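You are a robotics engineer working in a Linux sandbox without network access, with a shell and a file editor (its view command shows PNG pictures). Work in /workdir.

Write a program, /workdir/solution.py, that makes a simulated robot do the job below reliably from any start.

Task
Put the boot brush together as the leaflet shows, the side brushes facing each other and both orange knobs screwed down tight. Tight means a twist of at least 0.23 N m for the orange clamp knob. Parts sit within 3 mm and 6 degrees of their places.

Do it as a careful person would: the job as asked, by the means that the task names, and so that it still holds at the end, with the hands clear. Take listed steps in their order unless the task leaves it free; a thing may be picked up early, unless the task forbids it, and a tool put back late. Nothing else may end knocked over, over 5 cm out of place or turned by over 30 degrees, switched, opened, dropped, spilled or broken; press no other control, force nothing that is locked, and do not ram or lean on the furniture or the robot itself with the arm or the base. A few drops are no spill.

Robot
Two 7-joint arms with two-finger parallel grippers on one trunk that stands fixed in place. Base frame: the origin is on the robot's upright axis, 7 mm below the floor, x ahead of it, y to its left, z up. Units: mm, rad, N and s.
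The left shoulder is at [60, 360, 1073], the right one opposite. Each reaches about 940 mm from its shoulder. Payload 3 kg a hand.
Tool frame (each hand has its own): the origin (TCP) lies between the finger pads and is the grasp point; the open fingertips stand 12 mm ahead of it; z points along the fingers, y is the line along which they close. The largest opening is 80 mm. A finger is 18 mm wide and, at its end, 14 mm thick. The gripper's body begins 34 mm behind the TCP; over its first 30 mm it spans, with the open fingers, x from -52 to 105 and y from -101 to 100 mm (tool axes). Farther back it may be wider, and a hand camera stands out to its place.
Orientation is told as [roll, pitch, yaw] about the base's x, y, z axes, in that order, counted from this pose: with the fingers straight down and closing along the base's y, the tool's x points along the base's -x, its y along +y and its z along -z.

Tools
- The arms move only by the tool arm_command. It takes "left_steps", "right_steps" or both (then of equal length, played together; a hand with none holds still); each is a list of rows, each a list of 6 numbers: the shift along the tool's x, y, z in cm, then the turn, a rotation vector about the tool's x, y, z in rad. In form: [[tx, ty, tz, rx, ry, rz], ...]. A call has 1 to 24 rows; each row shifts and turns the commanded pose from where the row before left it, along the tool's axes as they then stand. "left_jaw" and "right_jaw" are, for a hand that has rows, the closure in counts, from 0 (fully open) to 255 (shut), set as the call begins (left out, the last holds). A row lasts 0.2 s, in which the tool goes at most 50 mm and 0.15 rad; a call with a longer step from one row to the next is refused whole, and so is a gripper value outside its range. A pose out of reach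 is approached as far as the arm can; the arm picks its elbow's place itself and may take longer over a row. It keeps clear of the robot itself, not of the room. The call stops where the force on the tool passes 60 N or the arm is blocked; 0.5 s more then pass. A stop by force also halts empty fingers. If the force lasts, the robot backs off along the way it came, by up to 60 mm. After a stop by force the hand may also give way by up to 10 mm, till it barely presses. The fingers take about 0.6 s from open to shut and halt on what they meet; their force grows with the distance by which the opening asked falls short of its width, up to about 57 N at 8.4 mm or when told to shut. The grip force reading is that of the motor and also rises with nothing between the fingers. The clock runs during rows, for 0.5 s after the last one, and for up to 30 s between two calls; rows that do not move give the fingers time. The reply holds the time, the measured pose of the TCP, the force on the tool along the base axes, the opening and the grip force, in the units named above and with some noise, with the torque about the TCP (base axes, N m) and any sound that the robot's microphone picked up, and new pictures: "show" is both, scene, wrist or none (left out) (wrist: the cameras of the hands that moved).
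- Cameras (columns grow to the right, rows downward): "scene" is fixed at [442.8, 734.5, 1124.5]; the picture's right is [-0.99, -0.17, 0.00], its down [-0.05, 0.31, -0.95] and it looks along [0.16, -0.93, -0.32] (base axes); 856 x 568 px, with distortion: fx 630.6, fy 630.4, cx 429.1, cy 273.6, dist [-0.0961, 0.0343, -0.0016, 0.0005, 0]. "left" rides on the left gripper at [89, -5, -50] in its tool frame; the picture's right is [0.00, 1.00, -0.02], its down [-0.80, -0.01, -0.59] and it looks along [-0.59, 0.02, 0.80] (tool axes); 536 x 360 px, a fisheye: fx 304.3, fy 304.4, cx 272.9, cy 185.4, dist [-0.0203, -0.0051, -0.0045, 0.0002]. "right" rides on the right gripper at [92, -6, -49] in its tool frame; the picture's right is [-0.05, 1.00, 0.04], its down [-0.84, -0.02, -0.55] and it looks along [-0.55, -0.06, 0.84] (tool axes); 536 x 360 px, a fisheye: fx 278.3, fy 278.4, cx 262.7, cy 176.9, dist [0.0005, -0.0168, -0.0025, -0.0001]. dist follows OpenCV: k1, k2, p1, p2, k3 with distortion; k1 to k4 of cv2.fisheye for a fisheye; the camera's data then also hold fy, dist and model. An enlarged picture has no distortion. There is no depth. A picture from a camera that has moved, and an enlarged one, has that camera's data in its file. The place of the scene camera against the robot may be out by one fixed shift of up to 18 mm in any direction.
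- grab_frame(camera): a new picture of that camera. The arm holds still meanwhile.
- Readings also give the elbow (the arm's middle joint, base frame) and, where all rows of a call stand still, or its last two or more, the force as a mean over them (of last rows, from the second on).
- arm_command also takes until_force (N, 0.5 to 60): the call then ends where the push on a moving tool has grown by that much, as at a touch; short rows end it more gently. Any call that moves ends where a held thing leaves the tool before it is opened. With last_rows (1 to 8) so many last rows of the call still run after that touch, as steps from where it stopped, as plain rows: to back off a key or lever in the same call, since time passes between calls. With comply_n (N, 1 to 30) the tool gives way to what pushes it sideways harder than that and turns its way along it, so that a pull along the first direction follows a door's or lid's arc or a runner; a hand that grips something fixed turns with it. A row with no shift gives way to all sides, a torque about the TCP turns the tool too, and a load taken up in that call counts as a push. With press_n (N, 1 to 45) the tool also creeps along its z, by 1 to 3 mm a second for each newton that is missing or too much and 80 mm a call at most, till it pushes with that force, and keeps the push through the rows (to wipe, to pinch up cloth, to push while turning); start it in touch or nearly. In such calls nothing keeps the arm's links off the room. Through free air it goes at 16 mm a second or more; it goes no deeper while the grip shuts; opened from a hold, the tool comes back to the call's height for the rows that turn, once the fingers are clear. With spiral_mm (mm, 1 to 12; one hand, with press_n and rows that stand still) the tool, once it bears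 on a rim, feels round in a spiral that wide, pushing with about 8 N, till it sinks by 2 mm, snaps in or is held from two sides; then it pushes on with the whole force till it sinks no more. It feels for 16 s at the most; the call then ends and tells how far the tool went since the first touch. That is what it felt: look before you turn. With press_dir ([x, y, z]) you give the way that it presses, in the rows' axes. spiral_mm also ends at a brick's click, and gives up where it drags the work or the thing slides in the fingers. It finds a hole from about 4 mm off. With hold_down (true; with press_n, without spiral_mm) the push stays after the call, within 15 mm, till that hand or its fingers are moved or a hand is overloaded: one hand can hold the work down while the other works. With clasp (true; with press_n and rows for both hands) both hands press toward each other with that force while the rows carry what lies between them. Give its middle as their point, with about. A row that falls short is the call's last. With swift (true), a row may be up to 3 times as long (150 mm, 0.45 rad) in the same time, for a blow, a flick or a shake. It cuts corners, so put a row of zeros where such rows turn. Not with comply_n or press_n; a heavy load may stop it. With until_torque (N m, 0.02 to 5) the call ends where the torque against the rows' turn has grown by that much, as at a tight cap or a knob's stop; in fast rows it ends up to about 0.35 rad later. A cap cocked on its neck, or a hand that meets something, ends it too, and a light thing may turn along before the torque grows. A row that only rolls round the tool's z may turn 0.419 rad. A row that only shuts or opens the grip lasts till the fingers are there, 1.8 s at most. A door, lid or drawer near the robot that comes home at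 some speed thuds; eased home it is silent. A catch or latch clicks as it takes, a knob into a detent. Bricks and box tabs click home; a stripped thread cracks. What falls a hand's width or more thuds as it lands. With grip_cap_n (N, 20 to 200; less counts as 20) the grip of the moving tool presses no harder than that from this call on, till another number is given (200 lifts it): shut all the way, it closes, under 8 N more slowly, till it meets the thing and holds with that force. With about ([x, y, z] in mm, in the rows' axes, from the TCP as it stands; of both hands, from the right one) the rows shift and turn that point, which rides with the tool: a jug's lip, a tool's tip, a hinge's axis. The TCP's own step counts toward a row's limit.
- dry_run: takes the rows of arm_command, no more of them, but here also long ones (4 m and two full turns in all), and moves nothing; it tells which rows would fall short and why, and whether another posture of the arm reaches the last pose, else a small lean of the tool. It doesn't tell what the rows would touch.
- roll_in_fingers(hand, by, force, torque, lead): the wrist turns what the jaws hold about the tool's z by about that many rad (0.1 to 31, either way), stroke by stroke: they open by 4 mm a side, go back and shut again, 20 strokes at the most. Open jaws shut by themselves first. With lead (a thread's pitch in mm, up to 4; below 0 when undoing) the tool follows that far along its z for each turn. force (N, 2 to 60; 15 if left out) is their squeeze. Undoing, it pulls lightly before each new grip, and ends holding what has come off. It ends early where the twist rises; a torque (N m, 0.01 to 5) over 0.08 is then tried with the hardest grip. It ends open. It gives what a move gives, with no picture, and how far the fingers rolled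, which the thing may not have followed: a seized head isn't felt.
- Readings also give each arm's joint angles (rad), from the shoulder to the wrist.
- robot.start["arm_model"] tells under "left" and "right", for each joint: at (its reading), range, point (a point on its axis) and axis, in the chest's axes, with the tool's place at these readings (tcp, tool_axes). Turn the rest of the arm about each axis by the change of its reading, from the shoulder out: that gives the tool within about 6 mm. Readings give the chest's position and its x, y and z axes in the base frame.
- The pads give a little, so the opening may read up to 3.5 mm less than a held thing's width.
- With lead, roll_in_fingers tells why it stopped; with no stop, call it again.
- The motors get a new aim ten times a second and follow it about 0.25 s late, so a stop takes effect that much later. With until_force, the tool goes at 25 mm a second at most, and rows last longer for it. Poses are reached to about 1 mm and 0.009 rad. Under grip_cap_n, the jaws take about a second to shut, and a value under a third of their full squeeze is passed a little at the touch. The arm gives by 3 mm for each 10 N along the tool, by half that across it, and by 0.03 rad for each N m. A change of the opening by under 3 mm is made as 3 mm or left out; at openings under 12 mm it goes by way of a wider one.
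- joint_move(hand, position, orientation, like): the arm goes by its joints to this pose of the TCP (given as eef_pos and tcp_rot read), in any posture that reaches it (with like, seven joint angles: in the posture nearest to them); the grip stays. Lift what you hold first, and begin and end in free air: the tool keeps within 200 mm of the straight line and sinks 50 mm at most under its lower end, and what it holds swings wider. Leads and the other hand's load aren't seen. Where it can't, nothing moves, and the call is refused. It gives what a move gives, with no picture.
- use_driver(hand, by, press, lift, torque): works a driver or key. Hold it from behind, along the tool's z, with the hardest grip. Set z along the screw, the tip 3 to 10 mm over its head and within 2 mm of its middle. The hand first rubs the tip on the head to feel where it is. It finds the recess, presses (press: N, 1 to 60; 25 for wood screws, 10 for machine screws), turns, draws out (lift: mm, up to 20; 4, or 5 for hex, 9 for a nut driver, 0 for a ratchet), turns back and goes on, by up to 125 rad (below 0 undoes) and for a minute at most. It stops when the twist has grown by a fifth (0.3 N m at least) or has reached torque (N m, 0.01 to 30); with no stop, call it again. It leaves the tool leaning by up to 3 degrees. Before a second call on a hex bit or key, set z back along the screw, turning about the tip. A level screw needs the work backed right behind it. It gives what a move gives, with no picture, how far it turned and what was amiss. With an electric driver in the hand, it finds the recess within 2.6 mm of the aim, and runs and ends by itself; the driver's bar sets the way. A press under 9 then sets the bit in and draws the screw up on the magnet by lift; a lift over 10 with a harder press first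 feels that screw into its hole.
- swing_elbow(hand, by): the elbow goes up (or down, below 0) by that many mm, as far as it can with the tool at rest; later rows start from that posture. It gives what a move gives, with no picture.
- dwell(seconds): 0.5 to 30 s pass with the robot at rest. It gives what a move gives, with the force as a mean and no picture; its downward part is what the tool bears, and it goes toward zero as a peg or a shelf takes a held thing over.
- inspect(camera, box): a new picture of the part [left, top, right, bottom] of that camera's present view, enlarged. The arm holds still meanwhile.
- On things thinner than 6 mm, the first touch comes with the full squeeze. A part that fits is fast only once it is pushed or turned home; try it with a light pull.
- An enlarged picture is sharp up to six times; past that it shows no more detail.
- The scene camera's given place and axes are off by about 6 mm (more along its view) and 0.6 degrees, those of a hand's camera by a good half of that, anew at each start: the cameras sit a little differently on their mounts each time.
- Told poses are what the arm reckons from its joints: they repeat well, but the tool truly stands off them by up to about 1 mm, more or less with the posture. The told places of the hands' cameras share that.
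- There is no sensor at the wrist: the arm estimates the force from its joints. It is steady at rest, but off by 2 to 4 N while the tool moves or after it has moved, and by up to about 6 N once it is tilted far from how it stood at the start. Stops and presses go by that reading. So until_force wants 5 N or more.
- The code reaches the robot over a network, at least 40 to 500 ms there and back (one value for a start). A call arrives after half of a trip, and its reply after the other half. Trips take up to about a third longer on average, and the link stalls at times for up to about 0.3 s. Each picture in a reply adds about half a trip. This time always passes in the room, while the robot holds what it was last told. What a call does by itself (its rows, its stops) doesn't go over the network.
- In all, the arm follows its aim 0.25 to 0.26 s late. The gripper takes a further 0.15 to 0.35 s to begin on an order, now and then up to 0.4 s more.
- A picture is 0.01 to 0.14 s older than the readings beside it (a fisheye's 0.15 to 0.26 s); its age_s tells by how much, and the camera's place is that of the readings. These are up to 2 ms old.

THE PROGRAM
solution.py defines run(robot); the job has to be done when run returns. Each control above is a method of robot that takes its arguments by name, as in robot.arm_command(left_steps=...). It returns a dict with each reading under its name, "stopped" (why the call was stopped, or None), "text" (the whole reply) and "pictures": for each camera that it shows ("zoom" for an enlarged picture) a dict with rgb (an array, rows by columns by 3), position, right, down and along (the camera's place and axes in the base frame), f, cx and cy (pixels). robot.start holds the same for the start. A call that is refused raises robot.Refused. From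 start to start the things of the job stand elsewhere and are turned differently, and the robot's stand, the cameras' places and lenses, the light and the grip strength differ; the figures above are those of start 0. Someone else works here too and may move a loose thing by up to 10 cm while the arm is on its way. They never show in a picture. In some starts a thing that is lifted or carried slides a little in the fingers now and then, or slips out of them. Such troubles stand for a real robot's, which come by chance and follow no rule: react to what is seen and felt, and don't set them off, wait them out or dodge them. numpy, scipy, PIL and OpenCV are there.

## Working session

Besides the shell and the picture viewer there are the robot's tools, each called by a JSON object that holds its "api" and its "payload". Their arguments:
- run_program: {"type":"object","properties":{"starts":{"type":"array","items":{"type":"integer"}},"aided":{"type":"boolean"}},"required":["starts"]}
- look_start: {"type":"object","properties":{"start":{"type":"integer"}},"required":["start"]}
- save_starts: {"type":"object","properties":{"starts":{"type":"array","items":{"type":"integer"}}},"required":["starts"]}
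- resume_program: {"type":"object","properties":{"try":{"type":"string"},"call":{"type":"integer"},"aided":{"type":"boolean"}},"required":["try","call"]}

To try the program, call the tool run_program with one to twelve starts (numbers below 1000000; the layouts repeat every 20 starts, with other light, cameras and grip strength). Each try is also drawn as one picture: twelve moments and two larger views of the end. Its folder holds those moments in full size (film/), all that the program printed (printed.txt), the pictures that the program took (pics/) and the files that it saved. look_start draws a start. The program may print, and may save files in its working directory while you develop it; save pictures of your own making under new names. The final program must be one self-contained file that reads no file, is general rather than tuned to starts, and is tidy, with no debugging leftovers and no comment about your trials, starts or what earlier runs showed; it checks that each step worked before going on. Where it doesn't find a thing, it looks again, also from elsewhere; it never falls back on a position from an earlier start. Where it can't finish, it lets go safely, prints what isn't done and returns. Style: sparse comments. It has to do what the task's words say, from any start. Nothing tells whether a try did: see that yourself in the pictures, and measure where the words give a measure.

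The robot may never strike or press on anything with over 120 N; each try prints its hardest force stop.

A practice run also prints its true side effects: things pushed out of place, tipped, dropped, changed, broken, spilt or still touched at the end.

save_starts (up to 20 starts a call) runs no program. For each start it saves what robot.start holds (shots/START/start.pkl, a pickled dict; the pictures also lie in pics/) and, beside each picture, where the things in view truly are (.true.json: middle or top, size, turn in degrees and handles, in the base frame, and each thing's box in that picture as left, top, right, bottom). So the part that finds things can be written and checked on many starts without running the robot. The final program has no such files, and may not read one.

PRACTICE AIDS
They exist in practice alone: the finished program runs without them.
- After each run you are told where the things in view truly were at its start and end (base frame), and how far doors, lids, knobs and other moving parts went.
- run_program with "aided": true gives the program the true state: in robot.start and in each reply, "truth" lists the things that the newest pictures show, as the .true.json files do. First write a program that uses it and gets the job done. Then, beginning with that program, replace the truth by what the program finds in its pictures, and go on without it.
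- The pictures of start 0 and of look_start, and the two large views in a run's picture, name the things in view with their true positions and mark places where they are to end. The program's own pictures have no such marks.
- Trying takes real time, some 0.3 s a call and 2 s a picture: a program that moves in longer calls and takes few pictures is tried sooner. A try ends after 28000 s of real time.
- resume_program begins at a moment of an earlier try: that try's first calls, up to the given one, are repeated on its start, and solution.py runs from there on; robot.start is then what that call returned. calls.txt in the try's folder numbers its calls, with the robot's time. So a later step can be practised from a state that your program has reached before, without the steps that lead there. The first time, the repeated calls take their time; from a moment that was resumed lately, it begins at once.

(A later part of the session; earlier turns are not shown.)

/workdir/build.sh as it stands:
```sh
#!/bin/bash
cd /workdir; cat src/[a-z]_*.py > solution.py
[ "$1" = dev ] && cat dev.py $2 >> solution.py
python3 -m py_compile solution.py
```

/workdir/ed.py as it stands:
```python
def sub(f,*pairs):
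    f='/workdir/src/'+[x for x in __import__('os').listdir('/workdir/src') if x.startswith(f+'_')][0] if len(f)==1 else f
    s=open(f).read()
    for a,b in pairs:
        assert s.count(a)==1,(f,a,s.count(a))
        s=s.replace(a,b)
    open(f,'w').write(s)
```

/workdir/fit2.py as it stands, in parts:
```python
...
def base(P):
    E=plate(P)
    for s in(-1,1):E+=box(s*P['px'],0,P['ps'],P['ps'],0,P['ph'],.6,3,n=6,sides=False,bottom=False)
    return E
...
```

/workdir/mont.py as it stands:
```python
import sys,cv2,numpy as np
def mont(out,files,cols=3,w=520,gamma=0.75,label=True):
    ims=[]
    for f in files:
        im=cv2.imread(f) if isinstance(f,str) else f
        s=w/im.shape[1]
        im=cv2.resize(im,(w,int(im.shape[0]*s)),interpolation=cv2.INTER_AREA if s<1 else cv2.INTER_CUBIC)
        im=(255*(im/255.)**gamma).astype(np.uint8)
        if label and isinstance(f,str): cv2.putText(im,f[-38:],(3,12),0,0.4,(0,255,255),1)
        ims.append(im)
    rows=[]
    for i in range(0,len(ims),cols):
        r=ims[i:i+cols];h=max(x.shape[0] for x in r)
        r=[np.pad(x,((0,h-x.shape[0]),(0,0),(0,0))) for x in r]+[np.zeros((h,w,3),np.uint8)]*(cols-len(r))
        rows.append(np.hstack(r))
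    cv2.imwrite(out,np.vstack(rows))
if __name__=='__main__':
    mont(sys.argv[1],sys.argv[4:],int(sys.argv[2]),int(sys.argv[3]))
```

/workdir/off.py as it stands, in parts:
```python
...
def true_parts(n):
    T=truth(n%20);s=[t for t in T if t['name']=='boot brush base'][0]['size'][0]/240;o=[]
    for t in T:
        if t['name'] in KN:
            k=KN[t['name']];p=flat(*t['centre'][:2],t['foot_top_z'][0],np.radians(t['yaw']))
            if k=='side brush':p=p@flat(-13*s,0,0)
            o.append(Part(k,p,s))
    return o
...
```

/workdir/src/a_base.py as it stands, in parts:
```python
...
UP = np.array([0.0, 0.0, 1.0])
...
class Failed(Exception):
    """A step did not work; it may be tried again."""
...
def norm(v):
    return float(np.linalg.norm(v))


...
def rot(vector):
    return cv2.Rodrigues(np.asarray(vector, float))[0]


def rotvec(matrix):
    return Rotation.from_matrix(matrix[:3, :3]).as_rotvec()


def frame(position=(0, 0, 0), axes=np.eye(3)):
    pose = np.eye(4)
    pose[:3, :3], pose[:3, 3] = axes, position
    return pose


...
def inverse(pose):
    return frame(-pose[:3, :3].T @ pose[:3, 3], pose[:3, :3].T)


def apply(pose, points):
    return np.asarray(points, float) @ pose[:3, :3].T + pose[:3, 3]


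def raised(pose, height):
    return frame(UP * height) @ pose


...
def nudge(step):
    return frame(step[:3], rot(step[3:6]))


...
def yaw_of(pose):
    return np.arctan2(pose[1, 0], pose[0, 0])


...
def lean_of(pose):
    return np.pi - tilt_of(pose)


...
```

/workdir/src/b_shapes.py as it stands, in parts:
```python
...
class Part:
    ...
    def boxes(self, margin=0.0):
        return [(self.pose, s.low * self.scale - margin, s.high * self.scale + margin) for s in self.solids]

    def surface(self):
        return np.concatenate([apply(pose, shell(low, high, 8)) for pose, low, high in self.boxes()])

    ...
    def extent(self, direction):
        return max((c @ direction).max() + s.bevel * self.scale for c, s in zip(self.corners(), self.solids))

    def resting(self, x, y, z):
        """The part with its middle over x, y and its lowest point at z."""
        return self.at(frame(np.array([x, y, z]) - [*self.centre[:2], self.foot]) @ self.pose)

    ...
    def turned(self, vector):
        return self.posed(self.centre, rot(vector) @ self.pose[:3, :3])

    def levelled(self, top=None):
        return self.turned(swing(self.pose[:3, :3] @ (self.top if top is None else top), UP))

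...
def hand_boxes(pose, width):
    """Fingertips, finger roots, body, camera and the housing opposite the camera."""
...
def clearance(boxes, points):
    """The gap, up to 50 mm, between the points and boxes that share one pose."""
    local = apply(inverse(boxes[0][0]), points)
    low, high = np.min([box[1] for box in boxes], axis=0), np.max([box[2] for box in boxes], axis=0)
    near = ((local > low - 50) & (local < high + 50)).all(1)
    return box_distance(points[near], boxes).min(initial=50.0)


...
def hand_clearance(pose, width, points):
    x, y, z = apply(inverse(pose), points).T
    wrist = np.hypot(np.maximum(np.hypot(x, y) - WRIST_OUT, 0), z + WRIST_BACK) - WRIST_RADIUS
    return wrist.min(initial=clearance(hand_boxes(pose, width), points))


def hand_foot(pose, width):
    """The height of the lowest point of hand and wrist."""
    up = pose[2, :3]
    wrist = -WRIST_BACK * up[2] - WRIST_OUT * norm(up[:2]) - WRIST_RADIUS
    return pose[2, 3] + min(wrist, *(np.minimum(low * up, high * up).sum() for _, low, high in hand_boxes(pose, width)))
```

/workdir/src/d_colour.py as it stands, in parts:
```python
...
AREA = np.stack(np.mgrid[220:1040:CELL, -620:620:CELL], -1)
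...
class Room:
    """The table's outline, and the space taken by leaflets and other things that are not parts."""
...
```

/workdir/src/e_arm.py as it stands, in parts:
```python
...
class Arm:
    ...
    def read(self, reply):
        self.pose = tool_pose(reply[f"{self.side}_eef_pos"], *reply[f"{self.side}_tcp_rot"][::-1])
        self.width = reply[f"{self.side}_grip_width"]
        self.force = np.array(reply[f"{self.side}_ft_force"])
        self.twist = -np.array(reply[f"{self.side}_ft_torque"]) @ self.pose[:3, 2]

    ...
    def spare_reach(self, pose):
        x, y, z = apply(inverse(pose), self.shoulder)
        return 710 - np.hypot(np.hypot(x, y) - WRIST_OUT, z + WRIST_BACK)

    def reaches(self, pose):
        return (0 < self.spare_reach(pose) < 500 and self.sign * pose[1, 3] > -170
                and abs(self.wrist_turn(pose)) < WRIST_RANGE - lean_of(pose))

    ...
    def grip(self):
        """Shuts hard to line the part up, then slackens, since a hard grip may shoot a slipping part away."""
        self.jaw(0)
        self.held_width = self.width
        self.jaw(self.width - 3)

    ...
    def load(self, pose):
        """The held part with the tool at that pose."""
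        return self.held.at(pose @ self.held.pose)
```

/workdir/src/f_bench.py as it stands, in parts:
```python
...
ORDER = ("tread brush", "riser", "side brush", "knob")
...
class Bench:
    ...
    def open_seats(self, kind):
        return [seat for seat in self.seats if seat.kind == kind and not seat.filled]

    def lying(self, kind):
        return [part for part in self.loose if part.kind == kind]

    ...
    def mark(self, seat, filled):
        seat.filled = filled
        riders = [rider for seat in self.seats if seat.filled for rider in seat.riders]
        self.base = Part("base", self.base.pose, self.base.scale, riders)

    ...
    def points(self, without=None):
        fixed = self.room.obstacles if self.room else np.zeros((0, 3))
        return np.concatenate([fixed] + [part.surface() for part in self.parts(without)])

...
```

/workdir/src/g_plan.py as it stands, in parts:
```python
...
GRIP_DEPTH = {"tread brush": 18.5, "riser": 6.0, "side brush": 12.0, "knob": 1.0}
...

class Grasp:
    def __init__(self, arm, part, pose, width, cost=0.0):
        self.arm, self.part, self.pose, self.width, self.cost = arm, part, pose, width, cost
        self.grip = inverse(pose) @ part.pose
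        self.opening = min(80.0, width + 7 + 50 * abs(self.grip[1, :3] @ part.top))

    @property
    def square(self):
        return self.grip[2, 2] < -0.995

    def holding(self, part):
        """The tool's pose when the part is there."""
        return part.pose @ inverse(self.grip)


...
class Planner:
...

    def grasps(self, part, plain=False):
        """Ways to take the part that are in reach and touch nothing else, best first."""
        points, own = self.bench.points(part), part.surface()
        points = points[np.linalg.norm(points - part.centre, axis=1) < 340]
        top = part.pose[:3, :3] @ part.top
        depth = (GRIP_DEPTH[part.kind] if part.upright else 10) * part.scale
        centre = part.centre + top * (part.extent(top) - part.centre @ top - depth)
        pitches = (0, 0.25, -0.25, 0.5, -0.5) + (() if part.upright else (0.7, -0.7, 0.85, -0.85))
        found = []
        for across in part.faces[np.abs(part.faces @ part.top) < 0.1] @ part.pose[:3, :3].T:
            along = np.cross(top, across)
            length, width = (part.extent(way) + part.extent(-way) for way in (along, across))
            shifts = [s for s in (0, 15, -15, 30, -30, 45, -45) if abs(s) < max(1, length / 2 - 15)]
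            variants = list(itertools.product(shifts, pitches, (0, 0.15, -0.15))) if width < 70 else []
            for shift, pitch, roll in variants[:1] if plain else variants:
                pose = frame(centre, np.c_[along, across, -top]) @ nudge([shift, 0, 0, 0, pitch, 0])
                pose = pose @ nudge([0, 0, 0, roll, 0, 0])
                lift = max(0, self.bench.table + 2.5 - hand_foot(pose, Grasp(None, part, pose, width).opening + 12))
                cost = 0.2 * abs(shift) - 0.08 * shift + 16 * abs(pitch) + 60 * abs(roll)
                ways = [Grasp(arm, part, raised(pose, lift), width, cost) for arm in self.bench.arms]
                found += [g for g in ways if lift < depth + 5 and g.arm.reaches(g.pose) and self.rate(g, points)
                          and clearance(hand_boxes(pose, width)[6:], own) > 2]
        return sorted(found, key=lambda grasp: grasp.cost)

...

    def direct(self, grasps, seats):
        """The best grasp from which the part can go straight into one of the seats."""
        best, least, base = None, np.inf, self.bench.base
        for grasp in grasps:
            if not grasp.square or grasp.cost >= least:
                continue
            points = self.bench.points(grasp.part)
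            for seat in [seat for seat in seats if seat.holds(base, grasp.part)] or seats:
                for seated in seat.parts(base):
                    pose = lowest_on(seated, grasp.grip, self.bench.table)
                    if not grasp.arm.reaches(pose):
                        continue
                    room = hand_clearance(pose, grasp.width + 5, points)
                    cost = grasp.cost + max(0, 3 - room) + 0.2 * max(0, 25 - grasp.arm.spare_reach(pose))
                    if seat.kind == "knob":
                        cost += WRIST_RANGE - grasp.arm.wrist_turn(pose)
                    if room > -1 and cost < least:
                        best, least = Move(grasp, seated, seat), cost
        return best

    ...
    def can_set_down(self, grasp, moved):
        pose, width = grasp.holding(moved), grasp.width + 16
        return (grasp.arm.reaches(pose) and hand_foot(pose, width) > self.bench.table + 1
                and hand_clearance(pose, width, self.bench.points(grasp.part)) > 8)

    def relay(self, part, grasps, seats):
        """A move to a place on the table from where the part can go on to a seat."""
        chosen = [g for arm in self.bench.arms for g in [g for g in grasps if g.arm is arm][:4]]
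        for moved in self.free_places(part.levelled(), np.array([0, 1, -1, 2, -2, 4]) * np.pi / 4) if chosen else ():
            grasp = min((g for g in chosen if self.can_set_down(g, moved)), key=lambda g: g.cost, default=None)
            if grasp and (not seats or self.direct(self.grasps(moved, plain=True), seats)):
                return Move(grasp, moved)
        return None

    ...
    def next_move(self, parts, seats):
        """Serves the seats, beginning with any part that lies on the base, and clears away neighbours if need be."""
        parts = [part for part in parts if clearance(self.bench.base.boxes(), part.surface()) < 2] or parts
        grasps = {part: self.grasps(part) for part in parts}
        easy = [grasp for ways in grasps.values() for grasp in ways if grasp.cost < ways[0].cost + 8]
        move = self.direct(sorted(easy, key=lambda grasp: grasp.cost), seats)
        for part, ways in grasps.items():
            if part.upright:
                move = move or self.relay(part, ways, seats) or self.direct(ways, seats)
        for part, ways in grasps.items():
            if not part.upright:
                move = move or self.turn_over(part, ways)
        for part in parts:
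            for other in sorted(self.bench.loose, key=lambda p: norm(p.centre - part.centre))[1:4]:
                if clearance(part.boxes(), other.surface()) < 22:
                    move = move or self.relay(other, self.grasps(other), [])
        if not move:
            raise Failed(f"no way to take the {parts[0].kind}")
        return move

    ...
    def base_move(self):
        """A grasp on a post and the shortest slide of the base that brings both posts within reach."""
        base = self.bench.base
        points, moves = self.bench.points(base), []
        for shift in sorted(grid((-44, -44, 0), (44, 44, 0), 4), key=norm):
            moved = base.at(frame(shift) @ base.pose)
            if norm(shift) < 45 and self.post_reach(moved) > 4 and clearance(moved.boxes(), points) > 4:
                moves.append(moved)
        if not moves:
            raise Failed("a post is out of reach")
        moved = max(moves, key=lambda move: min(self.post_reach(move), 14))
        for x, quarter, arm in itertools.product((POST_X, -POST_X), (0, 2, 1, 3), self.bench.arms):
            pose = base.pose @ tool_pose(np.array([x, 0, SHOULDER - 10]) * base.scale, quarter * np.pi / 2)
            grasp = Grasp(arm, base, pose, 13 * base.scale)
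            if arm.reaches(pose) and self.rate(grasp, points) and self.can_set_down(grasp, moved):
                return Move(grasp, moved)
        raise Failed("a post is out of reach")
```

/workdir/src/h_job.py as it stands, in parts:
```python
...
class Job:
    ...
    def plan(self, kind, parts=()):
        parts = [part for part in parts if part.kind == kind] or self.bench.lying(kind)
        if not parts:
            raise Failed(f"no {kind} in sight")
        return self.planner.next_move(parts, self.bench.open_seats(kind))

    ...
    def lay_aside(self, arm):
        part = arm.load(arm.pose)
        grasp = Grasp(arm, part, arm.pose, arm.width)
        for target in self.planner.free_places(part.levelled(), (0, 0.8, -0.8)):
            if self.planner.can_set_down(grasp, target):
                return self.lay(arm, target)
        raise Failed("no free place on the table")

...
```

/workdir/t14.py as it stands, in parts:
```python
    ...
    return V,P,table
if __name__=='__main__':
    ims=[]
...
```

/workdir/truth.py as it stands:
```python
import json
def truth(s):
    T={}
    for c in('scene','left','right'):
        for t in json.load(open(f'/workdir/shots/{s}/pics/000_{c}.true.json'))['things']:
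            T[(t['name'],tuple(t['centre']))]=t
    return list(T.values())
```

```bash
cd /workdir && cat src/f_bench.py; cat e14.py; cat t20.py; cat dev.py
```

```text
# ---------------------------------------------------------------- the workplace

ORDER = ("tread brush", "riser", "side brush", "knob")
SURVEY = [(730, 370, 0.3), (710, 130, 0.3), (590, 230, 0.45), (490, 420, 0.4)]
SURVEY_HEIGHT = 1070.0
ANY_WAY = (7, 7, 7, 0.25, 0.25, 0.25)
# How far above its seat a part may appear and still be in it; a knob is anywhere along its thread.
SEAT_PLAY = {"tread brush": 2.5, "riser": 6.0, "side brush": 4.0, "knob": 10.0}
# How often a seat must have been tried by hand before a part that is merely seen in it counts as fitted.
TRIES_BY_HAND = {"tread brush": 2, "riser": 0, "side brush": 0, "knob": np.inf}


def level_spread(part, shift=7.0, rise=0.0):
    return shift, shift, rise, 0, 0, 0.1 if max(part.high - part.low) > 80 else 0.4


class Seat:
    def __init__(self, kind, place, yaws):
        self.kind, self.place, self.yaws = kind, np.array(place, float), yaws
        self.filled, self.tries = False, 0
        self.riders = [solid.riding(flat(*place, yaws[0])) for solid in SHAPES[kind] if not solid.hollow]

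    def parts(self, base):
        """The part in this seat, in each way round that fits."""
        return [Part(self.kind, base.pose @ flat(*self.place * base.scale, yaw), base.scale) for yaw in self.yaws]

    def nearest(self, base, pose):
        return max(self.parts(base), key=lambda part: part.pose[:3, 0] @ pose[:3, 0])

    def holds(self, base, part):
        error = inverse(self.nearest(base, part.pose).pose) @ part.pose
        askew = tilt_of(error) if self.kind == "knob" else norm(rotvec(error))
        return (part.kind == self.kind and askew < 0.13 and norm(error[:2, 3]) < 3
                and abs(error[2, 3]) < SEAT_PLAY[self.kind])


class Bench:
    """What is known of the table and the things on it, and how the arms get about above them."""

    def __init__(self, robot):
        self.arms = [Arm(robot, "right"), Arm(robot, "left")]
        self.base, self.room, self.ground, self.loose = None, None, None, []
        self.table = 740.0
        self.seats = [Seat("tread brush", (0, side * POCKET_Y, PLATE), (0, np.pi)) for side in (1, -1)]
        for x, inward in ((POST_X, np.pi), (-POST_X, 0)):
            self.seats += [Seat("riser", (x, 0, PLATE), (0, np.pi)), Seat("side brush", (x, 0, PLATE + 43), (inward,)),
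                           Seat("knob", (x, 0, PLATE + 75), np.arange(8) * np.pi / 4)]

    def open_seats(self, kind):
        return [seat for seat in self.seats if seat.kind == kind and not seat.filled]

    def lying(self, kind):
        return [part for part in self.loose if part.kind == kind]

    def missing(self, kind):
        return len(self.lying(kind)) < len(self.open_seats(kind))

    def mark(self, seat, filled):
        seat.filled = filled
        riders = [rider for seat in self.seats if seat.filled for rider in seat.riders]
        self.base = Part("base", self.base.pose, self.base.scale, riders)

    def parts(self, without=None):
        return [part for part in (self.base, *self.loose) if part and part is not without]

    def boxes(self, without=None):
        return [box for part in self.parts(without) for box in part.boxes()]

    def points(self, without=None):
        fixed = self.room.obstacles if self.room else np.zeros((0, 3))
        return np.concatenate([fixed] + [part.surface() for part in self.parts(without)])

    def gap(self, arm, pose, points):
        """The room left around the hand and its load at that pose."""
        gaps = [hand_clearance(pose, arm.width, points), hand_foot(pose, arm.width) - self.table]
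        if arm.held:
            load = arm.load(pose)
            gaps += [clearance(load.boxes(), points) - 8, load.foot - self.table - 20]
        return min(gaps)

    def travel(self, arm, goal):
        """Rises clear of everything, crosses over, and feels its way down to the goal."""
        points = self.points()
        for height in self.table + np.arange(80 if arm.held else 160, 330, 20):
            up, over = (at_height(pose, max(pose[2, 3], height)) for pose in (arm.aim, goal))
            if all(self.gap(arm, pose, points) > 14 for pose in arm.path(up, over, 15)):
                break
        if up[2, 3] > arm.aim[2, 3] + 1:
            arm.go(up, 20)
        arm.go(over, 25 if arm.held else 45)
        if over[2, 3] > goal[2, 3]:
            arm.go(goal, guard=12)

    def look(self, arm):
        view = arm.look()
        bare = self.room.bare[::7] if self.room else grid((400, -300, self.table), (760, 300, self.table), 15)
        classify(view, bare, self.boxes())
        return view

    def look_at(self, arm, point, turn):
        """A view of the point with the wrist turned so far from the middle of its range."""
        points = self.points()
        for height in self.table + np.arange(165, 330, 30):
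            pose = arm.drawn_in(tool_pose((*point[:2], height), arm.easy_yaw(point) + turn) @ frame((40, 0, 0)), 20)
            if self.gap(arm, pose, points) > 15:
                break
        self.travel(arm, pose)
        return self.look(arm)

    def look_around(self, point, arm=None):
        """Three close views of the point from different sides."""
        arm = arm or min(self.arms, key=lambda arm: norm(arm.shoulder - point))
        self.make_way(arm)
        turn = np.copysign(2.1, arm.wrist_turn(arm.pose))
        return [self.look_at(arm, point, angle) for angle in (turn, 0, -turn)]

    def survey_pose(self, arm, x, y, pitch):
        return arm.drawn_in(tool_pose((x, y * arm.sign, SURVEY_HEIGHT), pitch=pitch), 10)

    def park(self, arm):
        rest = self.survey_pose(arm, *SURVEY[-1])
        if norm((arm.pose - rest)[:3, 3]) > 60:
            self.travel(arm, rest)

    def make_way(self, arm):
        self.park(self.arms[self.arms.index(arm) - 1])

    def sweep(self, shift):
        """Views of the whole table from high up."""
        views = []
        for arm in self.arms:
            self.make_way(arm)
            for x, y, pitch in SURVEY:
                self.travel(arm, self.survey_pose(arm, x + shift[0], y + shift[1], pitch))
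                if arm.width < 75:
                    arm.jaw(80)
                views.append(self.look(arm))
        return views

    def survey(self, shift):
        """Looks over the whole table and brings everything up to date."""
        views = self.sweep(shift)
        if self.ground is None:
            self.discover(views)
        else:
            fits = [self.recheck(part, views) for part in self.loose]
            self.loose = [fit.part for fit in fits if fit.support > 0.7]
            if not self.track_base(views, 12):
                self.refind_base(views)
        for kind in ORDER:
            while self.missing(kind) and self.hunt(kind, views):
                pass
        self.room = Room(views, self.table, self.parts())
        if not any(map(self.missing, ORDER)):
            self.ground = self.room.open_ground(self.table)

    def discover(self, views):
        """Measures the base, the cameras and the room, and finds the parts that stand upright."""
        self.base, self.room, self.loose = None, None, []
        self.find_base(views)
        self.room = Room(views, self.table, self.parts())
        self.measure_base(views)
        plan, allowed = Plan(views), ndimage.binary_dilation(self.room.top, iterations=3)
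        for kind in ORDER:
            guesses = plan.candidates(Part(kind, np.eye(4), self.base.scale), self.table, allowed)
            fits = [(score, self.recheck(guess, views)) for score, guess in guesses]
            fits.sort(key=lambda item: -item[0] - item[1].support)
            found = [fit.part for score, fit in fits if fit.support > 0.75 and score + fit.support > 1.25]
            self.loose += found[:len(self.open_seats(kind))]
        self.room = Room(views, self.table, self.parts())
        self.ground = self.room.open_ground(self.table + 70)

    def find_base(self, views):
        def rough(some):
            for _, guess in Plan(some).candidates(Part("base", np.eye(4), 0.96), self.table, True)[:2]:
                fit = Fit(guess, some, (10, 10, 16, 0, 0, 0.09, 0.05))
                if fit.support > 0.6:
                    return fit
            raise Failed("the base is not in sight")

        for arm in self.arms:
            arm.camera_error = np.eye(4)
        first, second = (rough([view for view in views if view.arm is arm]) for arm in self.arms)
        if first.part.pose[:3, 0] @ second.part.pose[:3, 0] < 0:
            second = Fit(second.part.turned(UP * np.pi), second.views, (1, 1, 1, 0, 0, 0.01))
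        if norm(first.part.centre - second.part.centre) > 40:
            raise Failed("the views of the base disagree")
        self.base = calibrate(first.part, first.outlines + second.outlines, views)
        self.table = self.base.pose[2, 3]

    def measure_base(self, views):
        close = [view for arm in self.arms[::-1] for view in self.look_around(self.base.centre, arm)]
        for reach, touch in ((10, False), (2, True)):
            fits = [Fit(self.base, [view], np.array([1, 1, 1, 0.001, 0.001, 0.0025]) * reach) for view in views + close]
            outlines = [outline for fit in fits if fit.support > 0.6 for outline in fit.outlines]
            self.base = calibrate(self.base, outlines, views + close, self.touch_rim() if touch else None)
            self.table = self.base.pose[2, 3]
            if sum(Fit(self.base, [view], (0.5, 0.5, 0, 0, 0, 0)).support < 0.5 for view in close) > 1:
                raise Failed("the views of the base disagree")

    def touch_rim(self):
        """Feels the height of the rib between the base's pockets."""
        points, rim = self.points(), self.table + RIM * self.base.scale
        poses = [tool_pose((*self.base.centre[:2], rim + SHUT_FINGERTIP), yaw_of(self.base.pose) + turn)
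                 for turn in np.arange(0.5, 4) * np.pi / 2]
        ways = [(arm, pose) for arm in self.arms for pose in poses
                if arm.reaches(pose) and hand_clearance(raised(pose, 8), 0, points) > 6]
        if not ways:
            return None
        arm, pose = min(ways, key=lambda way: norm((way[0].pose - way[1]) * [50, 50, 50, 1]))
        self.make_way(arm)
        arm.jaw(0)
        self.travel(arm, raised(pose, 10))
        touched = arm.move(raised(pose, -10), 1, guard=6)
        height = arm.press(5) if touched else None
        arm.go(at_height(arm.aim, self.table + 160), 20)
        arm.jaw(80)
        if not touched or not self.track_base([arm.look()]):
            raise Failed("the base is not where it was")
        return height - SHUT_FINGERTIP

    def track_base(self, views, reach=5.0, boxes=()):
        """Updates the base's place if the views show it about where it was."""
        others = [*self.boxes(self.base), *boxes]
        fit = refit(self.base, views, (1.5, 1.5, 0, 0, 0, 0.01), (reach, reach, 0, 0, 0, reach / 120), others)
        if fit.support > 0.6 and fit.visible >= 25:
            self.base = fit.part
        return fit.support > 0.6 or fit.visible < 25

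    def refind_base(self, views):
        """Looks for the base anywhere; of its two ways round, the fitted parts or else the smaller turn decide."""
        before, plan = self.base, Plan(views)
        for _, guess in plan.candidates(before, self.table, True, 0.1):
            ways = [guess, guess.turned(UP * np.pi)]
            self.base = max(ways, key=lambda way: plan.likeness(way)[cell_of(way.centre)]
                            + 0.02 * way.pose[:3, 0] @ before.pose[:3, 0])
            if self.track_base(views, 20) and self.track_base(views):
                return
        self.base = before
        raise Failed("the base is not in sight")

    def recheck(self, part, views):
        level = part.pose[2, :3] @ part.top > 0.999
        return Fit(part, views, level_spread(part) if level else ANY_WAY, self.boxes(part))

    def sits(self, seat, views):
        """Whether the views show a part in the open seat."""
        seated = seat.parts(self.base)[0]
        fit = refit(seated, views, level_spread(seated, 1.5, 2), level_spread(seated, 5, 6), self.boxes())
        merit = Search(seated, views, self.parts(), self.table).merit(fit.part)
        return merit > max(0, 0.45 - fit.support) and seat.holds(self.base, fit.part)

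    def hunt(self, kind, views):
        """Finds a part that may be in a seat, or lie anywhere and on any face."""
        self.room = Room(views, self.table, self.parts())
        search = Search(Part(kind, np.eye(4), self.base.scale), views, self.parts(), self.table)
        for seat in self.open_seats(kind):
            seated = seat.parts(self.base)[0]
            if kind != "knob" and search.merit(seated) > -0.1 and self.sits(seat, self.look_around(seated.centre)):
                self.note(seated)
                return True
        guesses = [search.refine(spot) for spot in search.spots(self.ground)]
        allowed = ndimage.binary_dilation(self.ground, iterations=3)
        fits = [(merit, best_fit(guess, views, ANY_WAY, self.boxes())) for merit, guess in guesses
                if allowed[cell_of(guess.centre)]]
        likely = []
        for merit, fit in sorted(fits, key=lambda item: -3 * item[0] - item[1].support):
            if merit > 0 and merit + fit.support > 0.6 and all(norm(fit.part.centre - p.centre) > 20 for p in likely):
                likely.append(fit.part)
        return any(map(self.examine, likely[:3]))

    def examine(self, guess):
        """Takes a close look at where a part should be, and notes it if it is there."""
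        views = self.look_around(guess.centre)
        search = Search(guess, views, self.parts(), self.table)
        fits = [best_fit(part, views, ANY_WAY, self.boxes()) for part in (guess, search.refine(guess.centre)[1])]
        fit = max(fits, key=lambda fit: fit.support + 2 * search.merit(fit.part))
        if fit.support < 0.5 or search.merit(fit.part) < max(0.08, 0.9 - fit.support):
            return False
        self.note(self.settle(fit.part, views))
        return True

    def note(self, part):
        for seat in self.open_seats(part.kind):
            if seat.holds(self.base, part) and seat.tries >= TRIES_BY_HAND[part.kind]:
                self.mark(seat, True)
                return
        self.loose.append(part)

    def settle(self, part, views):
        """Takes a part that is nearly level, or nearly on the table, to be just that."""
        if part.pose[2, :3] @ part.top < 0.993:
            return part
        level = part.levelled()
        if level.foot < self.table + 4:
            level = level.resting(*level.centre[:2], self.table)
        fit = self.recheck(level, views)
        return fit.part if fit.support > 0.7 else part



# dev: let each part go once somewhere near the end of its carry
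_line = Job.line_up
_count = {}
def _spoil(self, arm, seat, target):
    bench = self.bench
    n = _count[seat.kind] = _count.get(seat.kind, 0) + 1
    if n not in (1, 3): return _line(self, arm, seat, target)
    rg = np.random.default_rng(int(bench.table * 1000) + 10 * len(seat.kind) + n)
    goal = at_height(target.pose, bench.table + 115) @ inverse(arm.held.pose)
    way = arm.path(at_height(arm.aim, goal[2, 3]), goal, 5)
    pose = way[max(0, len(way) - 1 - rg.integers(1, 22))]
    pose = pose @ nudge(np.r_[0, 0, 0, rg.uniform(-0.25, 0.25, 2), 0])
    pose = arm.drawn_in(pose, 5)
    while bench.gap(arm, pose, bench.points()) < 5: pose = raised(pose, 4)
    _S['log']('SPOIL', seat.kind, np.round(apply(inverse(bench.base.pose), pose[:3, 3])))
    try: bench.travel(arm, pose)
    except Failed: pass
    arm.held = None
    arm.jaw(80)
    self.grasp = None
    raise Failed('dd')
Job.line_up = _spoil
MOST_SETBACKS = 16
from off import *
import pickle,sys
from multiprocessing import Pool
class R:
    Refused=Exception
    def __init__(s,n):s.start=pickle.load(open(f'shots/{n}/start.pkl','rb'))
    def grab_frame(s,camera):return s.start
def case(a):
    n,kind,face,seed=a;rg=np.random.default_rng(seed)
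    t=time.time();j=Job(R(n));b=j.bench;P=true_parts(n);b.base=[p for p in P if p.kind=='base'][0];b.loose=[p for p in P if p.kind!='base'];b.table=b.base.pose[2,3]
    b.room=Room.__new__(Room);b.room.obstacles=np.zeros((0,3));b.room.top=(AREA[...,0]>400)&(abs(AREA[...,1])<300)&(AREA[...,0]<800)
    for k in ORDER[:ORDER.index(kind)]:
        for s in b.open_seats(k):b.mark(s,True)
        b.loose=[p for p in b.loose if p.kind!=k]
    b.mark(b.open_seats(kind)[0],True);p=b.lying(kind)[seed%2];b.loose=[q for q in b.loose if q.kind!=kind]
    while 1:
        q=p.levelled(np.array(face,float)+1e-9*np.array([1,2,3])).turned(UP*rg.uniform(0,6.3)).resting(*(p.centre[:2]+rg.uniform(-25,25,2)),b.table)
        if clearance(q.boxes(),b.points())>1:break
    b.loose.append(q);o=[]
    for i in range(6):
        if not b.open_seats(kind):break
        try:m=j.plan(kind);g,seat,tg=m.grasp,m.seat,m.target
        except Failed as e:o.append('FAIL %s %s'%(e,np.round(q.centre)));break
        b.loose.remove(g.part)
        o.append('%s%s%.0f/%.2f'%(g.part.kind[0],g.arm.side[0].upper(),g.cost,lean_of(g.pose)))
        if seat:b.mark(seat,True)
        elif m.face is None:b.loose.append(tg);o[-1]+='*'
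        else:
            o[-1]+='T(lean %.2f short %.2f drop %.0f)'%(lean_of(g.holding(tg)),np.arccos(min(1,tg.pose[2,:3]@m.face)),-tg.extent(-UP)-b.table)
            b.loose.append(tg.levelled(m.face).resting(*tg.centre[:2],b.table).lookalikes()[0])
    return '%d %s %s %s %.0fs'%(n,kind[:5],face,' '.join(o),time.time()-t)
C=[(n,k,f,n) for k,fs in (('tread brush',[(1,0,0),(0,1,0),(0,0,-1)]),('riser',[(1,0,0),(0,1,0)]),('side brush',[(1,0,0),(-1,0,0),(0,1,0)]),('knob',[(0.92388,0.382683,0),(0,0,-1)])) for f in fs for n in map(int,sys.argv[1:])]
with Pool(4) as p:
    for r in p.imap(case,C):print(r)


import time as _time, pickle as _pickle, traceback as _tb, sys as _sys
np.set_printoptions(suppress=True, linewidth=250, legacy="1.25")
_run = run
def run(robot):
    f = open('log.txt', 'w'); S = {'t': 0, 'n': 0, 'truth': {}}; fits = []
    def log(*a): print('%d|%.0f' % (S['n'], S['t']), *a, file=f, flush=True)
    def ps(p): return '%s y%.1f t%.1f' % (np.round(p[:3, 3], 1), np.degrees(yaw_of(p)), np.degrees(tilt_of(p)))
    class Proxy:
        def __getattr__(s, k):
            v = getattr(robot, k)
            if k in ('start', 'Refused'): return v
            def call(**kw):
                r = v(**kw); S['n'] += 1; S['t'] = r.get('time_s', S['t'])
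                if 'truth' in r and k == 'grab_frame': S['truth'] = r['truth']
                if k == 'grab_frame':
                    for p in r['pictures'].values(): p['call'] = S['n']
                if k == 'arm_command':
                    sd = 'left' if 'left_steps' in kw else 'right'
                    o = {a: b for a, b in kw.items() if 'steps' not in a and a != 'press_dir'}
                    extra = [l for l in r['text'].split('\n') if not l.startswith(('left', 'right', 'chest', 'time', 'stopped'))]
                    log('   cmd', sd[0], len(kw[sd + '_steps']), o or '', r[sd + '_eef_pos'], r[sd + '_tcp_rot'], 'F', r[sd + '_ft_force'], 'Tz', r[sd + '_ft_torque'][2], 'w', r[sd + '_grip_width'], (r['stopped'] or '')[:110], extra or '')
                return r
            return call
    def wrapm(cls, name, show=lambda r: ''):
        g = getattr(cls, name)
        def w(self, *a, **k):
            log('>', name, *[x.side if isinstance(x, Arm) else x.kind if isinstance(x, Seat) else x.kind + ps(x.pose) if isinstance(x, Part) else x if isinstance(x, str) else '' for x in a]); t = _time.time()
            try: r = g(self, *a, **k)
            except Failed as e: log('! FAILED', name, e); raise
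            if show(r) or _time.time() - t > 1e9: log('<', name, show(r))
            return r
        setattr(cls, name, w)
    for n, v in list(vars(Job).items()):
        if callable(v) and n not in ('__init__', 'undone', 'work', 'plan', 'check_hold', 'put_in'): wrapm(Job, n, lambda r: str(r) if isinstance(r, (bool, np.bool_)) else '')
    for n in ('survey', 'hunt', 'examine', 'touch_rim', 'refind_base'): wrapm(Bench, n, lambda r: '' if r is None else str(r))
    for n in ('run', 'tighten'): wrapm(Screw, n, lambda r: '' if r is None else str(r))
    S['log'] = log; globals()['_S'] = S
    sr = Screw.regrip
    Screw.regrip = lambda s: (log('regrip left %.1f' % (s.height - s.seat_height)), sr(s))
    wrapm(Planner, 'next_move', lambda m: '%s cost %.1f open %.0f at %s lean %s -> %s %s' % (m.grasp.arm.side, m.grasp.cost, m.grasp.opening, np.round(m.grasp.pose[:3, 3]), np.round(lean_and_yaw(m.grasp.pose)[0], 2), 'seat' if m.seat else 'RELAY' if m.face is None else 'TURN', ps(m.target.pose)))
    fi = Fit.__init__; KN = {'base': 'brush base', 'tread brush': 'tread', 'riser': 'riser', 'side brush': 'side brush', 'knob': 'knob'}
    def finit(self, part, views, spread, others=(), axes=np.eye(3), **k):
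        p0 = part.pose.copy(); fi(self, part, views, spread, others, axes, **k)
        who = _sys._getframe(1)
        while who.f_code.co_name in ('refit', 'recheck', 'best_fit', '<listcomp>', '<genexpr>'): who = who.f_back
        who = who.f_code.co_name
        T = [t for t in S['truth'] if KN[part.kind] in t['name']]; e = ''
        if T:
            t = min(T, key=lambda t: norm(self.part.centre - t['centre']))
            e = 'ERR %s %.1f tilt %s' % (np.round(self.part.centre - t['centre'], 1), np.degrees(wrap(yaw_of(self.part.pose) - np.radians(t['yaw']), np.pi / 4 if part.kind == 'knob' else np.pi)), t.get('tilt'))
        d = np.r_[(self.part.centre - apply(p0, (part.low + part.high) / 2)) @ axes, np.degrees(rotvec(self.part.pose @ inverse(p0)) @ axes)]
        log('  fit#%d' % len(fits), who, part.kind, 'sup %.2f n %d' % (self.support, self.visible), 'd', np.round(d, 1), ps(self.part.pose), e)
        fits.append(dict(riders=[(r.material, r.low, r.high) for r in part.riders], who=who, kind=part.kind, p0=p0, pose=self.part.pose.copy(), scale=self.part.scale, spread=spread, others=list(others), axes=axes, support=self.support, truth=T,
                         views=[(v.lens['call'], v.arm.side, v.width, v.arm.camera_error, v.arm.mount) for v in views]))
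    Fit.__init__ = finit
    said = []
    import builtins
    globals()['print'] = lambda *a, **k: builtins.print(*a, **k) if k else said.append(a[0])
    try: _run(Proxy())
    except Exception: log(_tb.format_exc()); print(_tb.format_exc()[-400:])
    _pickle.dump(fits, open('fits.pkl', 'wb'))
    builtins.print(len(said), '; '.join(dict.fromkeys(x.replace('Looking again: ', '')[-60:] for x in said))[-330:])
```

```bash
cd /workdir && cat off.py ed.py t6.py | head -80; nproc
cat > t32.py <<'EOF'
from off import *
import pickle,sys
from multiprocessing import Pool
class R:
    Refused=Exception
    def __init__(s,n):s.start=pickle.load(open(f'shots/{n}/start.pkl','rb'))
    def grab_frame(s,camera):return s.start
def case(a):
    kind,face,seed=a;rg=np.random.default_rng(seed);n=int(rg.integers(20))
    t=time.time();j=Job(R(n));b=j.bench;P=true_parts(n);b.base=[p for p in P if p.kind=='base'][0];b.loose=[p for p in P if p.kind!='base'];b.table=b.base.pose[2,3]
    b.room=Room.__new__(Room);b.room.obstacles=np.zeros((0,3));b.room.top=(AREA[...,0]>400)&(abs(AREA[...,1])<300)&(AREA[...,0]<800)
    for k in ORDER[:ORDER.index(kind)]:
        for s in b.open_seats(k):b.mark(s,True)
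        b.loose=[p for p in b.loose if p.kind!=k]
    b.mark(b.open_seats(kind)[seed//2%2],True);p=b.lying(kind)[seed%2];b.loose=[q for q in b.loose if q.kind!=kind]
    pts=b.points()
    for _ in range(3000):
        xy=apply(b.base.pose,[rg.uniform(-125,125),rg.uniform(-85,85),0])[:2]
        q=p.levelled(np.array(face,float)+1e-9*np.array([1,2,3])).turned(UP*rg.uniform(0,6.3))
        under=pts[np.linalg.norm(pts[:,:2]-xy,axis=1)<7][:,2].max(initial=b.table)
        if under>b.table+60:continue
        q=q.resting(*xy,under+.1)
        if clearance(q.boxes(),pts)>0:break
    else:return 'none'
    b.loose.append(q);o=[]
    for i in range(1):
        try:m=j.plan(kind);g,seat,tg=m.grasp,m.seat,m.target
        except Failed as e:
            loc=inverse(b.base.pose)@q.pose
            o.append('FAIL at %s loc %s yaw %.0f ngr %d'%(np.round(q.centre),np.round(apply(inverse(b.base.pose),q.centre)),np.degrees(yaw_of(loc)),len(j.planner.grasps(q))));break
        o.append('%s%s%.0f/%.2f'%(g.part.kind[0],g.arm.side[0].upper(),g.cost,lean_of(g.pose)))
    return '%d/%d %s %s %s %.0fs'%(n,seed,kind[:5],face,' '.join(o),time.time()-t)
if __name__=='__main__':
  C=[(k,f,s) for k,fs in (('tread brush',[(0,0,1),(0,1,0),(0,0,-1)]),('riser',[(0,0,1),(1,0,0),(0,1,0)]),('side brush',[(0,0,1),(1,0,0),(-1,0,0)]),('knob',[(0,0,1),(0.92388,0.382683,0),(0,0,-1)])) for f in fs for s in range(int(sys.argv[1]))]
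  C=[(k,f,s+100*i) for i,(k,f,s) in enumerate(C)]
  with Pool(4) as p:
    out=list(p.imap(case,C))
  for r in out:
    if 'FAIL' in r:print(r)
  print(len(out),sum('FAIL' in r for r in out),out.count('none'),max(int(r.split()[-1][:-1]) for r in out if r!='none'))
EOF
./build.sh; time OMP_NUM_THREADS=1 python3 t32.py 12
```

```text
import glob,json,re,os,time
for f in sorted(glob.glob('/workdir/src/[a-z]_*.py')): exec(compile(open(f).read(),f,'exec'))
from mont import mont
from truth import truth
np.set_printoptions(suppress=True,linewidth=200,legacy="1.25")
class FakeArm:
    def __init__(s,side): s.side=side;s.width=80;s.camera_error=np.eye(4);s.mount=None
def loadpic(f):
    c=json.load(open(f[:-4]+'.json'));c['rgb']=cv2.imread(f)[:,:,::-1].copy();return c
def load_run(d):
    import pickle
    n=int(re.search(r'start(\d+)',d).group(1))
    st=pickle.load(open(f'/workdir/shots/{n}/start.pkl','rb'))
    arms={k:FakeArm(k) for k in('left','right')};V=[]
    for f in sorted(glob.glob(d+'/pics/*t.png')):
        a=arms[f[:-4].split('_')[-1]];v=View(loadpic(f),a);v.name=f
        if a.mount is None:a.mount=inverse(tool_pose(st[a.side+'_eef_pos'],*st[a.side+'_tcp_rot'][::-1]))@v.told
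        V.append(v)
    return n,arms,V
KN={'boot brush base':'base','flat tread brush':'tread brush','black riser':'riser','dark side brush':'side brush','orange clamp knob':'knob'}
def true_parts(n):
    T=truth(n%20);s=[t for t in T if t['name']=='boot brush base'][0]['size'][0]/240;o=[]
    for t in T:
        if t['name'] in KN:
            k=KN[t['name']];p=flat(*t['centre'][:2],t['foot_top_z'][0],np.radians(t['yaw']))
            if k=='side brush':p=p@flat(-13*s,0,0)
            o.append(Part(k,p,s))
    return o
def draw(view,parts,others=(),z=2):
    im=cv2.resize(view.rgb.astype(np.uint8)[:,:,::-1],None,fx=z,fy=z,interpolation=cv2.INTER_CUBIC)
    for p in parts:
        o=Outline(p,view,.5,others)
        if not len(o.points):continue
        o.lock();ag=o.agreement(p.pose,p.scale,view.camera)
        for u,a in zip(o.pixels,ag):cv2.circle(im,tuple(np.rint((u+.5)*z-.5).astype(int)),z-0,(0,255,255) if a else (0,0,255),-1)
    return im
import pickle,functools
@functools.lru_cache(None)
def fits_of(d):return pickle.load(open(d+'/fits.pkl','rb'))
def views_of(d,f):
    V=[]
    for call,side,w,E,M in f['views']:
        a=FakeArm(side);a.width,a.camera_error,a.mount=w,E,M
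        V.append(View(loadpic(picmap(d)[call]),a))
    return V
def showfits(items,out='tmp/a.png',cols=3,w=620,k=-1):
    ims=[]
    for d,i in items:
        f=fits_of(d)[i];im=draw(views_of(d,f)[k],[part_of(f)],f['others'])
        cv2.putText(im,'%s #%d %.2f'%(d[-8:],i,f['support']),(5,25),0,.9,(255,255,0),2);ims.append(im)
    mont(out,ims,cols,w)
@functools.lru_cache(None)
def picmap(d):
    C=[int(l.split()[0]) for l in open(d+'/calls.txt') if 'grab_frame' in l]
    P=sorted((f for f in glob.glob(d+'/pics/*.png') if '/000_' not in f),key=lambda f:int(os.path.basename(f).split('_')[0]))
    return dict(zip(C[len(C)-len(P):],P))

def part_of(f):return Part(f['kind'],f['pose'],f['scale'],[Solid(m,h-l,l[2],(l+h)[:2]/2,fuzz=3) for m,l,h in f.get('riders',())])
def sub(f,*pairs):
    f='/workdir/src/'+[x for x in __import__('os').listdir('/workdir/src') if x.startswith(f+'_')][0] if len(f)==1 else f
    s=open(f).read()
    for a,b in pairs:
        assert s.count(a)==1,(f,a,s.count(a))
        s=s.replace(a,b)
    open(f,'w').write(s)
from off import *
import pickle
class R:
    Refused=Exception
    def __init__(s,n):s.start=pickle.load(open(f'shots/{n}/start.pkl','rb'))
    def grab_frame(s,camera):return s.start
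import sys
for n in map(int,sys.argv[1:]) if sys.argv[1:] else range(20):
    t=time.time();j=Job(R(n));b=j.bench;P=true_parts(n);b.base=[p for p in P if p.kind=='base'][0];b.loose=[p for p in P if p.kind!='base'];b.table=b.base.pose[2,3]
    d=glob.glob(f'runs/00[89]_start{n}')
    if d:
        _,arms,V=load_run(sorted(d)[-1]);V=V[:6]
        for v in V:classify(v,grid((400,-300,b.table),(760,300,b.table),15),())
        b.room=Room(V,b.table,P)
    else:
2
6/101 tread (0, 0, 1) FAIL at [841.  20. 770.] loc [-117.   67.   31.] yaw -128 ngr 1 1s
13/3903 riser (0, 0, 1) FAIL at [793.  59. 780.] loc [-98.  57.  33.] yaw 83 ngr 0 0s
16/6202 riser (0, 1, 0) FAIL at [638.  74. 770.] loc [100.  25.  32.] yaw -114 ngr 0 1s
6/9107 side  (1, 0, 0) FAIL at [667. -46. 766.] loc [ -3. -81.  27.] yaw -125 ngr 0 3s
0/10800 knob (0, 0, 1) FAIL at [589. -13. 767.] loc [-115.  -47.   20.] yaw 72 ngr 0 2s
15/11002 knob (0, 0, 1) FAIL at [ 756. -266.  762.] loc [-124.   34.   20.] yaw -143 ngr 0 1s
7/11406 knob (0, 0, 1) FAIL at [ 724. -173.  762.] loc [-92. -63.  19.] yaw 123 ngr 0 1s
17/11608 knob (0, 0, 1) FAIL at [644.  21. 762.] loc [-82.  63.  19.] yaw 131 ngr 0 2s
3/11810 knob (0, 0, 1) FAIL at [530. -14. 753.] loc [-58. -85.   8.] yaw 89 ngr 0 1s
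19/11911 knob (0, 0, 1) FAIL at [646.  -9. 753.] loc [96. 67. 20.] yaw 97 ngr 0 2s
2/12000 knob (0.92388, 0.382683, 0) FAIL at [653. 111. 757.] loc [-88.  81.  16.] yaw 143 ngr 0 1s
6/12101 knob (0.92388, 0.382683, 0) FAIL at [657. -89. 754.] loc [ 40. -78.  15.] yaw 45 ngr 0 1s
4/12202 knob (0.92388, 0.382683, 0) FAIL at [ 629. -139.  749.] loc [-55.  80.  15.] yaw -143 ngr 0 1s
16/12303 knob (0.92388, 0.382683, 0) FAIL at [759. -38. 753.] loc [-26. -81.  15.] yaw 10 ngr 0 1s
1/12404 knob (0.92388, 0.382683, 0) FAIL at [728.  80. 761.] loc [ 54. -79.  16.] yaw -21 ngr 0 1s
19/12505 knob (0.92388, 0.382683, 0) FAIL at [512. 142. 749.] loc [-43. -80.  16.] yaw 35 ngr 0 1s
5/12606 knob (0.92388, 0.382683, 0) FAIL at [495. -49. 763.] loc [ 24. -83.  15.] yaw -26 ngr 2 2s
7/12707 knob (0.92388, 0.382683, 0) FAIL at [764. -38. 758.] loc [ 47. -82.  15.] yaw 162 ngr 0 1s
3/12808 knob (0.92388, 0.382683, 0) FAIL at [544.  16. 760.] loc [-89. -71.  15.] yaw 1 ngr 0 1s
6/12909 knob (0.92388, 0.382683, 0) FAIL at [ 798. -178.  754.] loc [84. 83. 15.] yaw -7 ngr 0 0s
14/13010 knob (0.92388, 0.382683, 0) FAIL at [471. -78. 759.] loc [ 99. -84.  15.] yaw -65 ngr 14 1s
9/13111 knob (0.92388, 0.382683, 0) FAIL at [823.  72. 756.] loc [-125.   79.   15.] yaw -145 ngr 0 0s
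0/13200 knob (0, 0, -1) FAIL at [817.  78. 755.] loc [94. 82.  8.] yaw -83 ngr 0 0s
4/13301 knob (0, 0, -1) FAIL at [691. -64. 791.] loc [23. 21. 57.] yaw -25 ngr 0 3s
11/13402 knob (0, 0, -1) FAIL at [641.  63. 802.] loc [ -7. -46.  60.] yaw 116 ngr 0 3s
10/13503 knob (0, 0, -1) FAIL at [710. -42. 756.] loc [ 92. -69.  20.] yaw 50 ngr 0 2s
4/13604 knob (0, 0, -1) FAIL at [729. -97. 791.] loc [ -8. -19.  57.] yaw 176 ngr 0 2s
13/13705 knob (0, 0, -1) FAIL at [699.   6. 806.] loc [-2.  8. 59.] yaw 105 ngr 0 3s
1/13806 knob (0, 0, -1) FAIL at [672.  71. 805.] loc [  9. -45.  60.] yaw -165 ngr 0 3s
2/13907 knob (0, 0, -1) FAIL at [673. -21. 801.] loc [30. 17. 60.] yaw -103 ngr 0 3s
5/14008 knob (0, 0, -1) FAIL at [528. -34. 805.] loc [ 12. -49.  57.] yaw -19 ngr 0 4s
19/14109 knob (0, 0, -1) FAIL at [625. 119. 793.] loc [-30.  35.  60.] yaw -136 ngr 0 3s
3/14210 knob (0, 0, -1) FAIL at [ 540. -160.  765.] loc [ 88. -69.  20.] yaw 51 ngr 0 2s
14/14311 knob (0, 0, -1) FAIL at [548.  21. 803.] loc [-12. -26.  59.] yaw 120 ngr 0 3s
144 34 0 5
real	1m2.859s
user	2m3.680s
sys	0m0.504s
```

```bash
cd /workdir && cp -r src src_v2 && python3 - <<'EOF'
from ed import sub
s=open('src/g_plan.py').read()
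a=s.index('    def grasps(self'); b=s.index('    def direct(self')
new='''    def grasps(self, part, variants=usual_grasps, least_room=1.0):
        """Ways to take the part that are in reach and touch nothing else, best first."""
        points, own = self.bench.points(part), part.surface()
        points = points[np.linalg.norm(points - part.centre, axis=1) < 340]
        top = part.pose[:3, :3] @ part.top
        depth = (GRIP_DEPTH[part.kind] if part.upright else 10) * part.scale
        centre = part.centre + top * (part.extent(top) - part.centre @ top - depth)
        found = []
        for across in part.faces[np.abs(part.faces @ part.top) < 0.1] @ part.pose[:3, :3].T:
            along = np.cross(top, across)
            length, width = (part.extent(way) + part.extent(-way) for way in (along, across))
            for shift, pitch, roll, twist, lift in variants(part, length) if width < 70 else ():
                pose = frame(centre, rot(top * twist) @ np.c_[along, across, -top]) @ nudge([shift, 0, 0, 0, pitch, 0])
                pose = pose @ nudge([0, 0, 0, roll, 0, 0])
                opening = min(80.0, width + 7 + 50 * abs(roll) + 0.8 * length * abs(twist))
                lift = max(lift, self.bench.table + 2.5 - hand_foot(pose, opening + 12))
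                cost = 0.2 * abs(shift) - 0.08 * shift + 16 * abs(pitch) + 60 * abs(roll) + 20 * abs(twist)
                ways = [Grasp(arm, part, raised(pose, lift), width, opening, twist, cost) for arm in self.bench.arms]
                found += [g for g in ways if lift < depth + 5 and g.arm.reaches(g.pose)
                          and self.rate(g, points) > least_room and clearance(hand_boxes(pose, width)[6:], own) > 2]
        return sorted(found, key=lambda grasp: grasp.cost)

    def rate(self, grasp, points):
        """Adds what speaks against the grasp to its cost, and tells how much room there is for it."""
        arm, pose = grasp.arm, grasp.pose
        room = hand_clearance(pose, grasp.opening, points)
        grasp.opening = min(80.0, grasp.opening + np.clip(room, -2, 12))
        way = inverse(arm.pose) @ pose
        grasp.cost += (max(0, 12 - room, 20 - 9 * room) + 0.2 * max(0, 15 - arm.spare_reach(pose)) + norm(rotvec(way))
                       + min(3, norm((pose - arm.pose)[:2, 3]) / 20) - arm.sign * pose[1, 3] / 100)
        grasp.cost += 8 * sum(arm is old.arm and norm((pose - old.pose) * [60, 60, 60, 1]) < 14 for old in self.mishaps)
        return room

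'''
open('src/g_plan.py','w').write(s[:a]+new+s[b:])
sub('g',('''    def __init__(self, arm, part, pose, width, cost=0.0):
        self.arm, self.part, self.pose, self.width, self.cost = arm, part, pose, width, cost
        self.grip = inverse(pose) @ part.pose
        self.opening = min(80.0, width + 7 + 50 * abs(self.grip[1, :3] @ part.top))
''','''    def __init__(self, arm, part, pose, width, opening, twist=0.0, cost=0.0):
        self.arm, self.part, self.pose, self.width, self.opening, self.cost = arm, part, pose, width, opening, cost
        self.grip = inverse(pose) @ part.turned(UP * twist).pose
'''),
('''class Grasp:
''','''def plain_grasp(part, length):
    """A grasp is told by its shift along the part, pitch, roll, a twist that the closing fingers take out, and lift."""
    return [(0, 0, 0, 0, 0)]


def usual_grasps(part, length):
    shifts = [shift for shift in (0, 15, -15, 30, -30, 45, -45) if abs(shift) < max(1, length / 2 - 15)]
    pitches = (0, 0.25, -0.25, 0.5, -0.5) + (() if part.upright else (0.7, -0.7, 0.85, -0.85))
    return itertools.product(shifts, pitches, (0, 0.15, -0.15), [0], [0])


def awkward_grasps(part, length):
    spread = length / 2 - 8, 0.85, 0.3, 0.6 * (length < 60), 5
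    return np.random.default_rng(0).integers(-3, 4, (600, 5)) / 3 * spread + (0, 0, 0, 0, 5)


class Grasp:
'''),
('self.grasps(moved, plain=True)','self.grasps(moved, plain_grasp)'),
('''        if not move:
            raise Failed(f"no way''','''        for part in parts:
            move = move or self.relay(part, self.grasps(part, awkward_grasps, -1.5), [])
        if not move:
            raise Failed(f"no way'''),
('Grasp(arm, base, pose, 13 * base.scale)','Grasp(arm, base, pose, 13 * base.scale, 20)'),
('self.rate(grasp, points) and self.can_set_down(grasp, moved)','self.rate(grasp, points) > 1 and self.can_set_down(grasp, moved)'))
sub('h',('Grasp(arm, part, arm.pose, arm.width)','Grasp(arm, part, arm.pose, arm.width, arm.width)'))
EOF
./build.sh; time OMP_NUM_THREADS=1 python3 t32.py 12
```

```text
15/11002 knob (0, 0, 1) FAIL at [ 756. -266.  762.] loc [-124.   34.   20.] yaw -143 ngr 0 11s
7/11406 knob (0, 0, 1) FAIL at [ 724. -173.  762.] loc [-92. -63.  19.] yaw 123 ngr 0 11s
9/13111 knob (0.92388, 0.382683, 0) FAIL at [823.  72. 756.] loc [-125.   79.   15.] yaw -145 ngr 0 3s
0/13200 knob (0, 0, -1) FAIL at [817.  78. 755.] loc [94. 82.  8.] yaw -83 ngr 0 3s
10/13503 knob (0, 0, -1) FAIL at [710. -42. 756.] loc [ 92. -69.  20.] yaw 50 ngr 0 26s
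144 5 0 42
real	3m36.611s
user	7m0.229s
sys	0m0.432s
```

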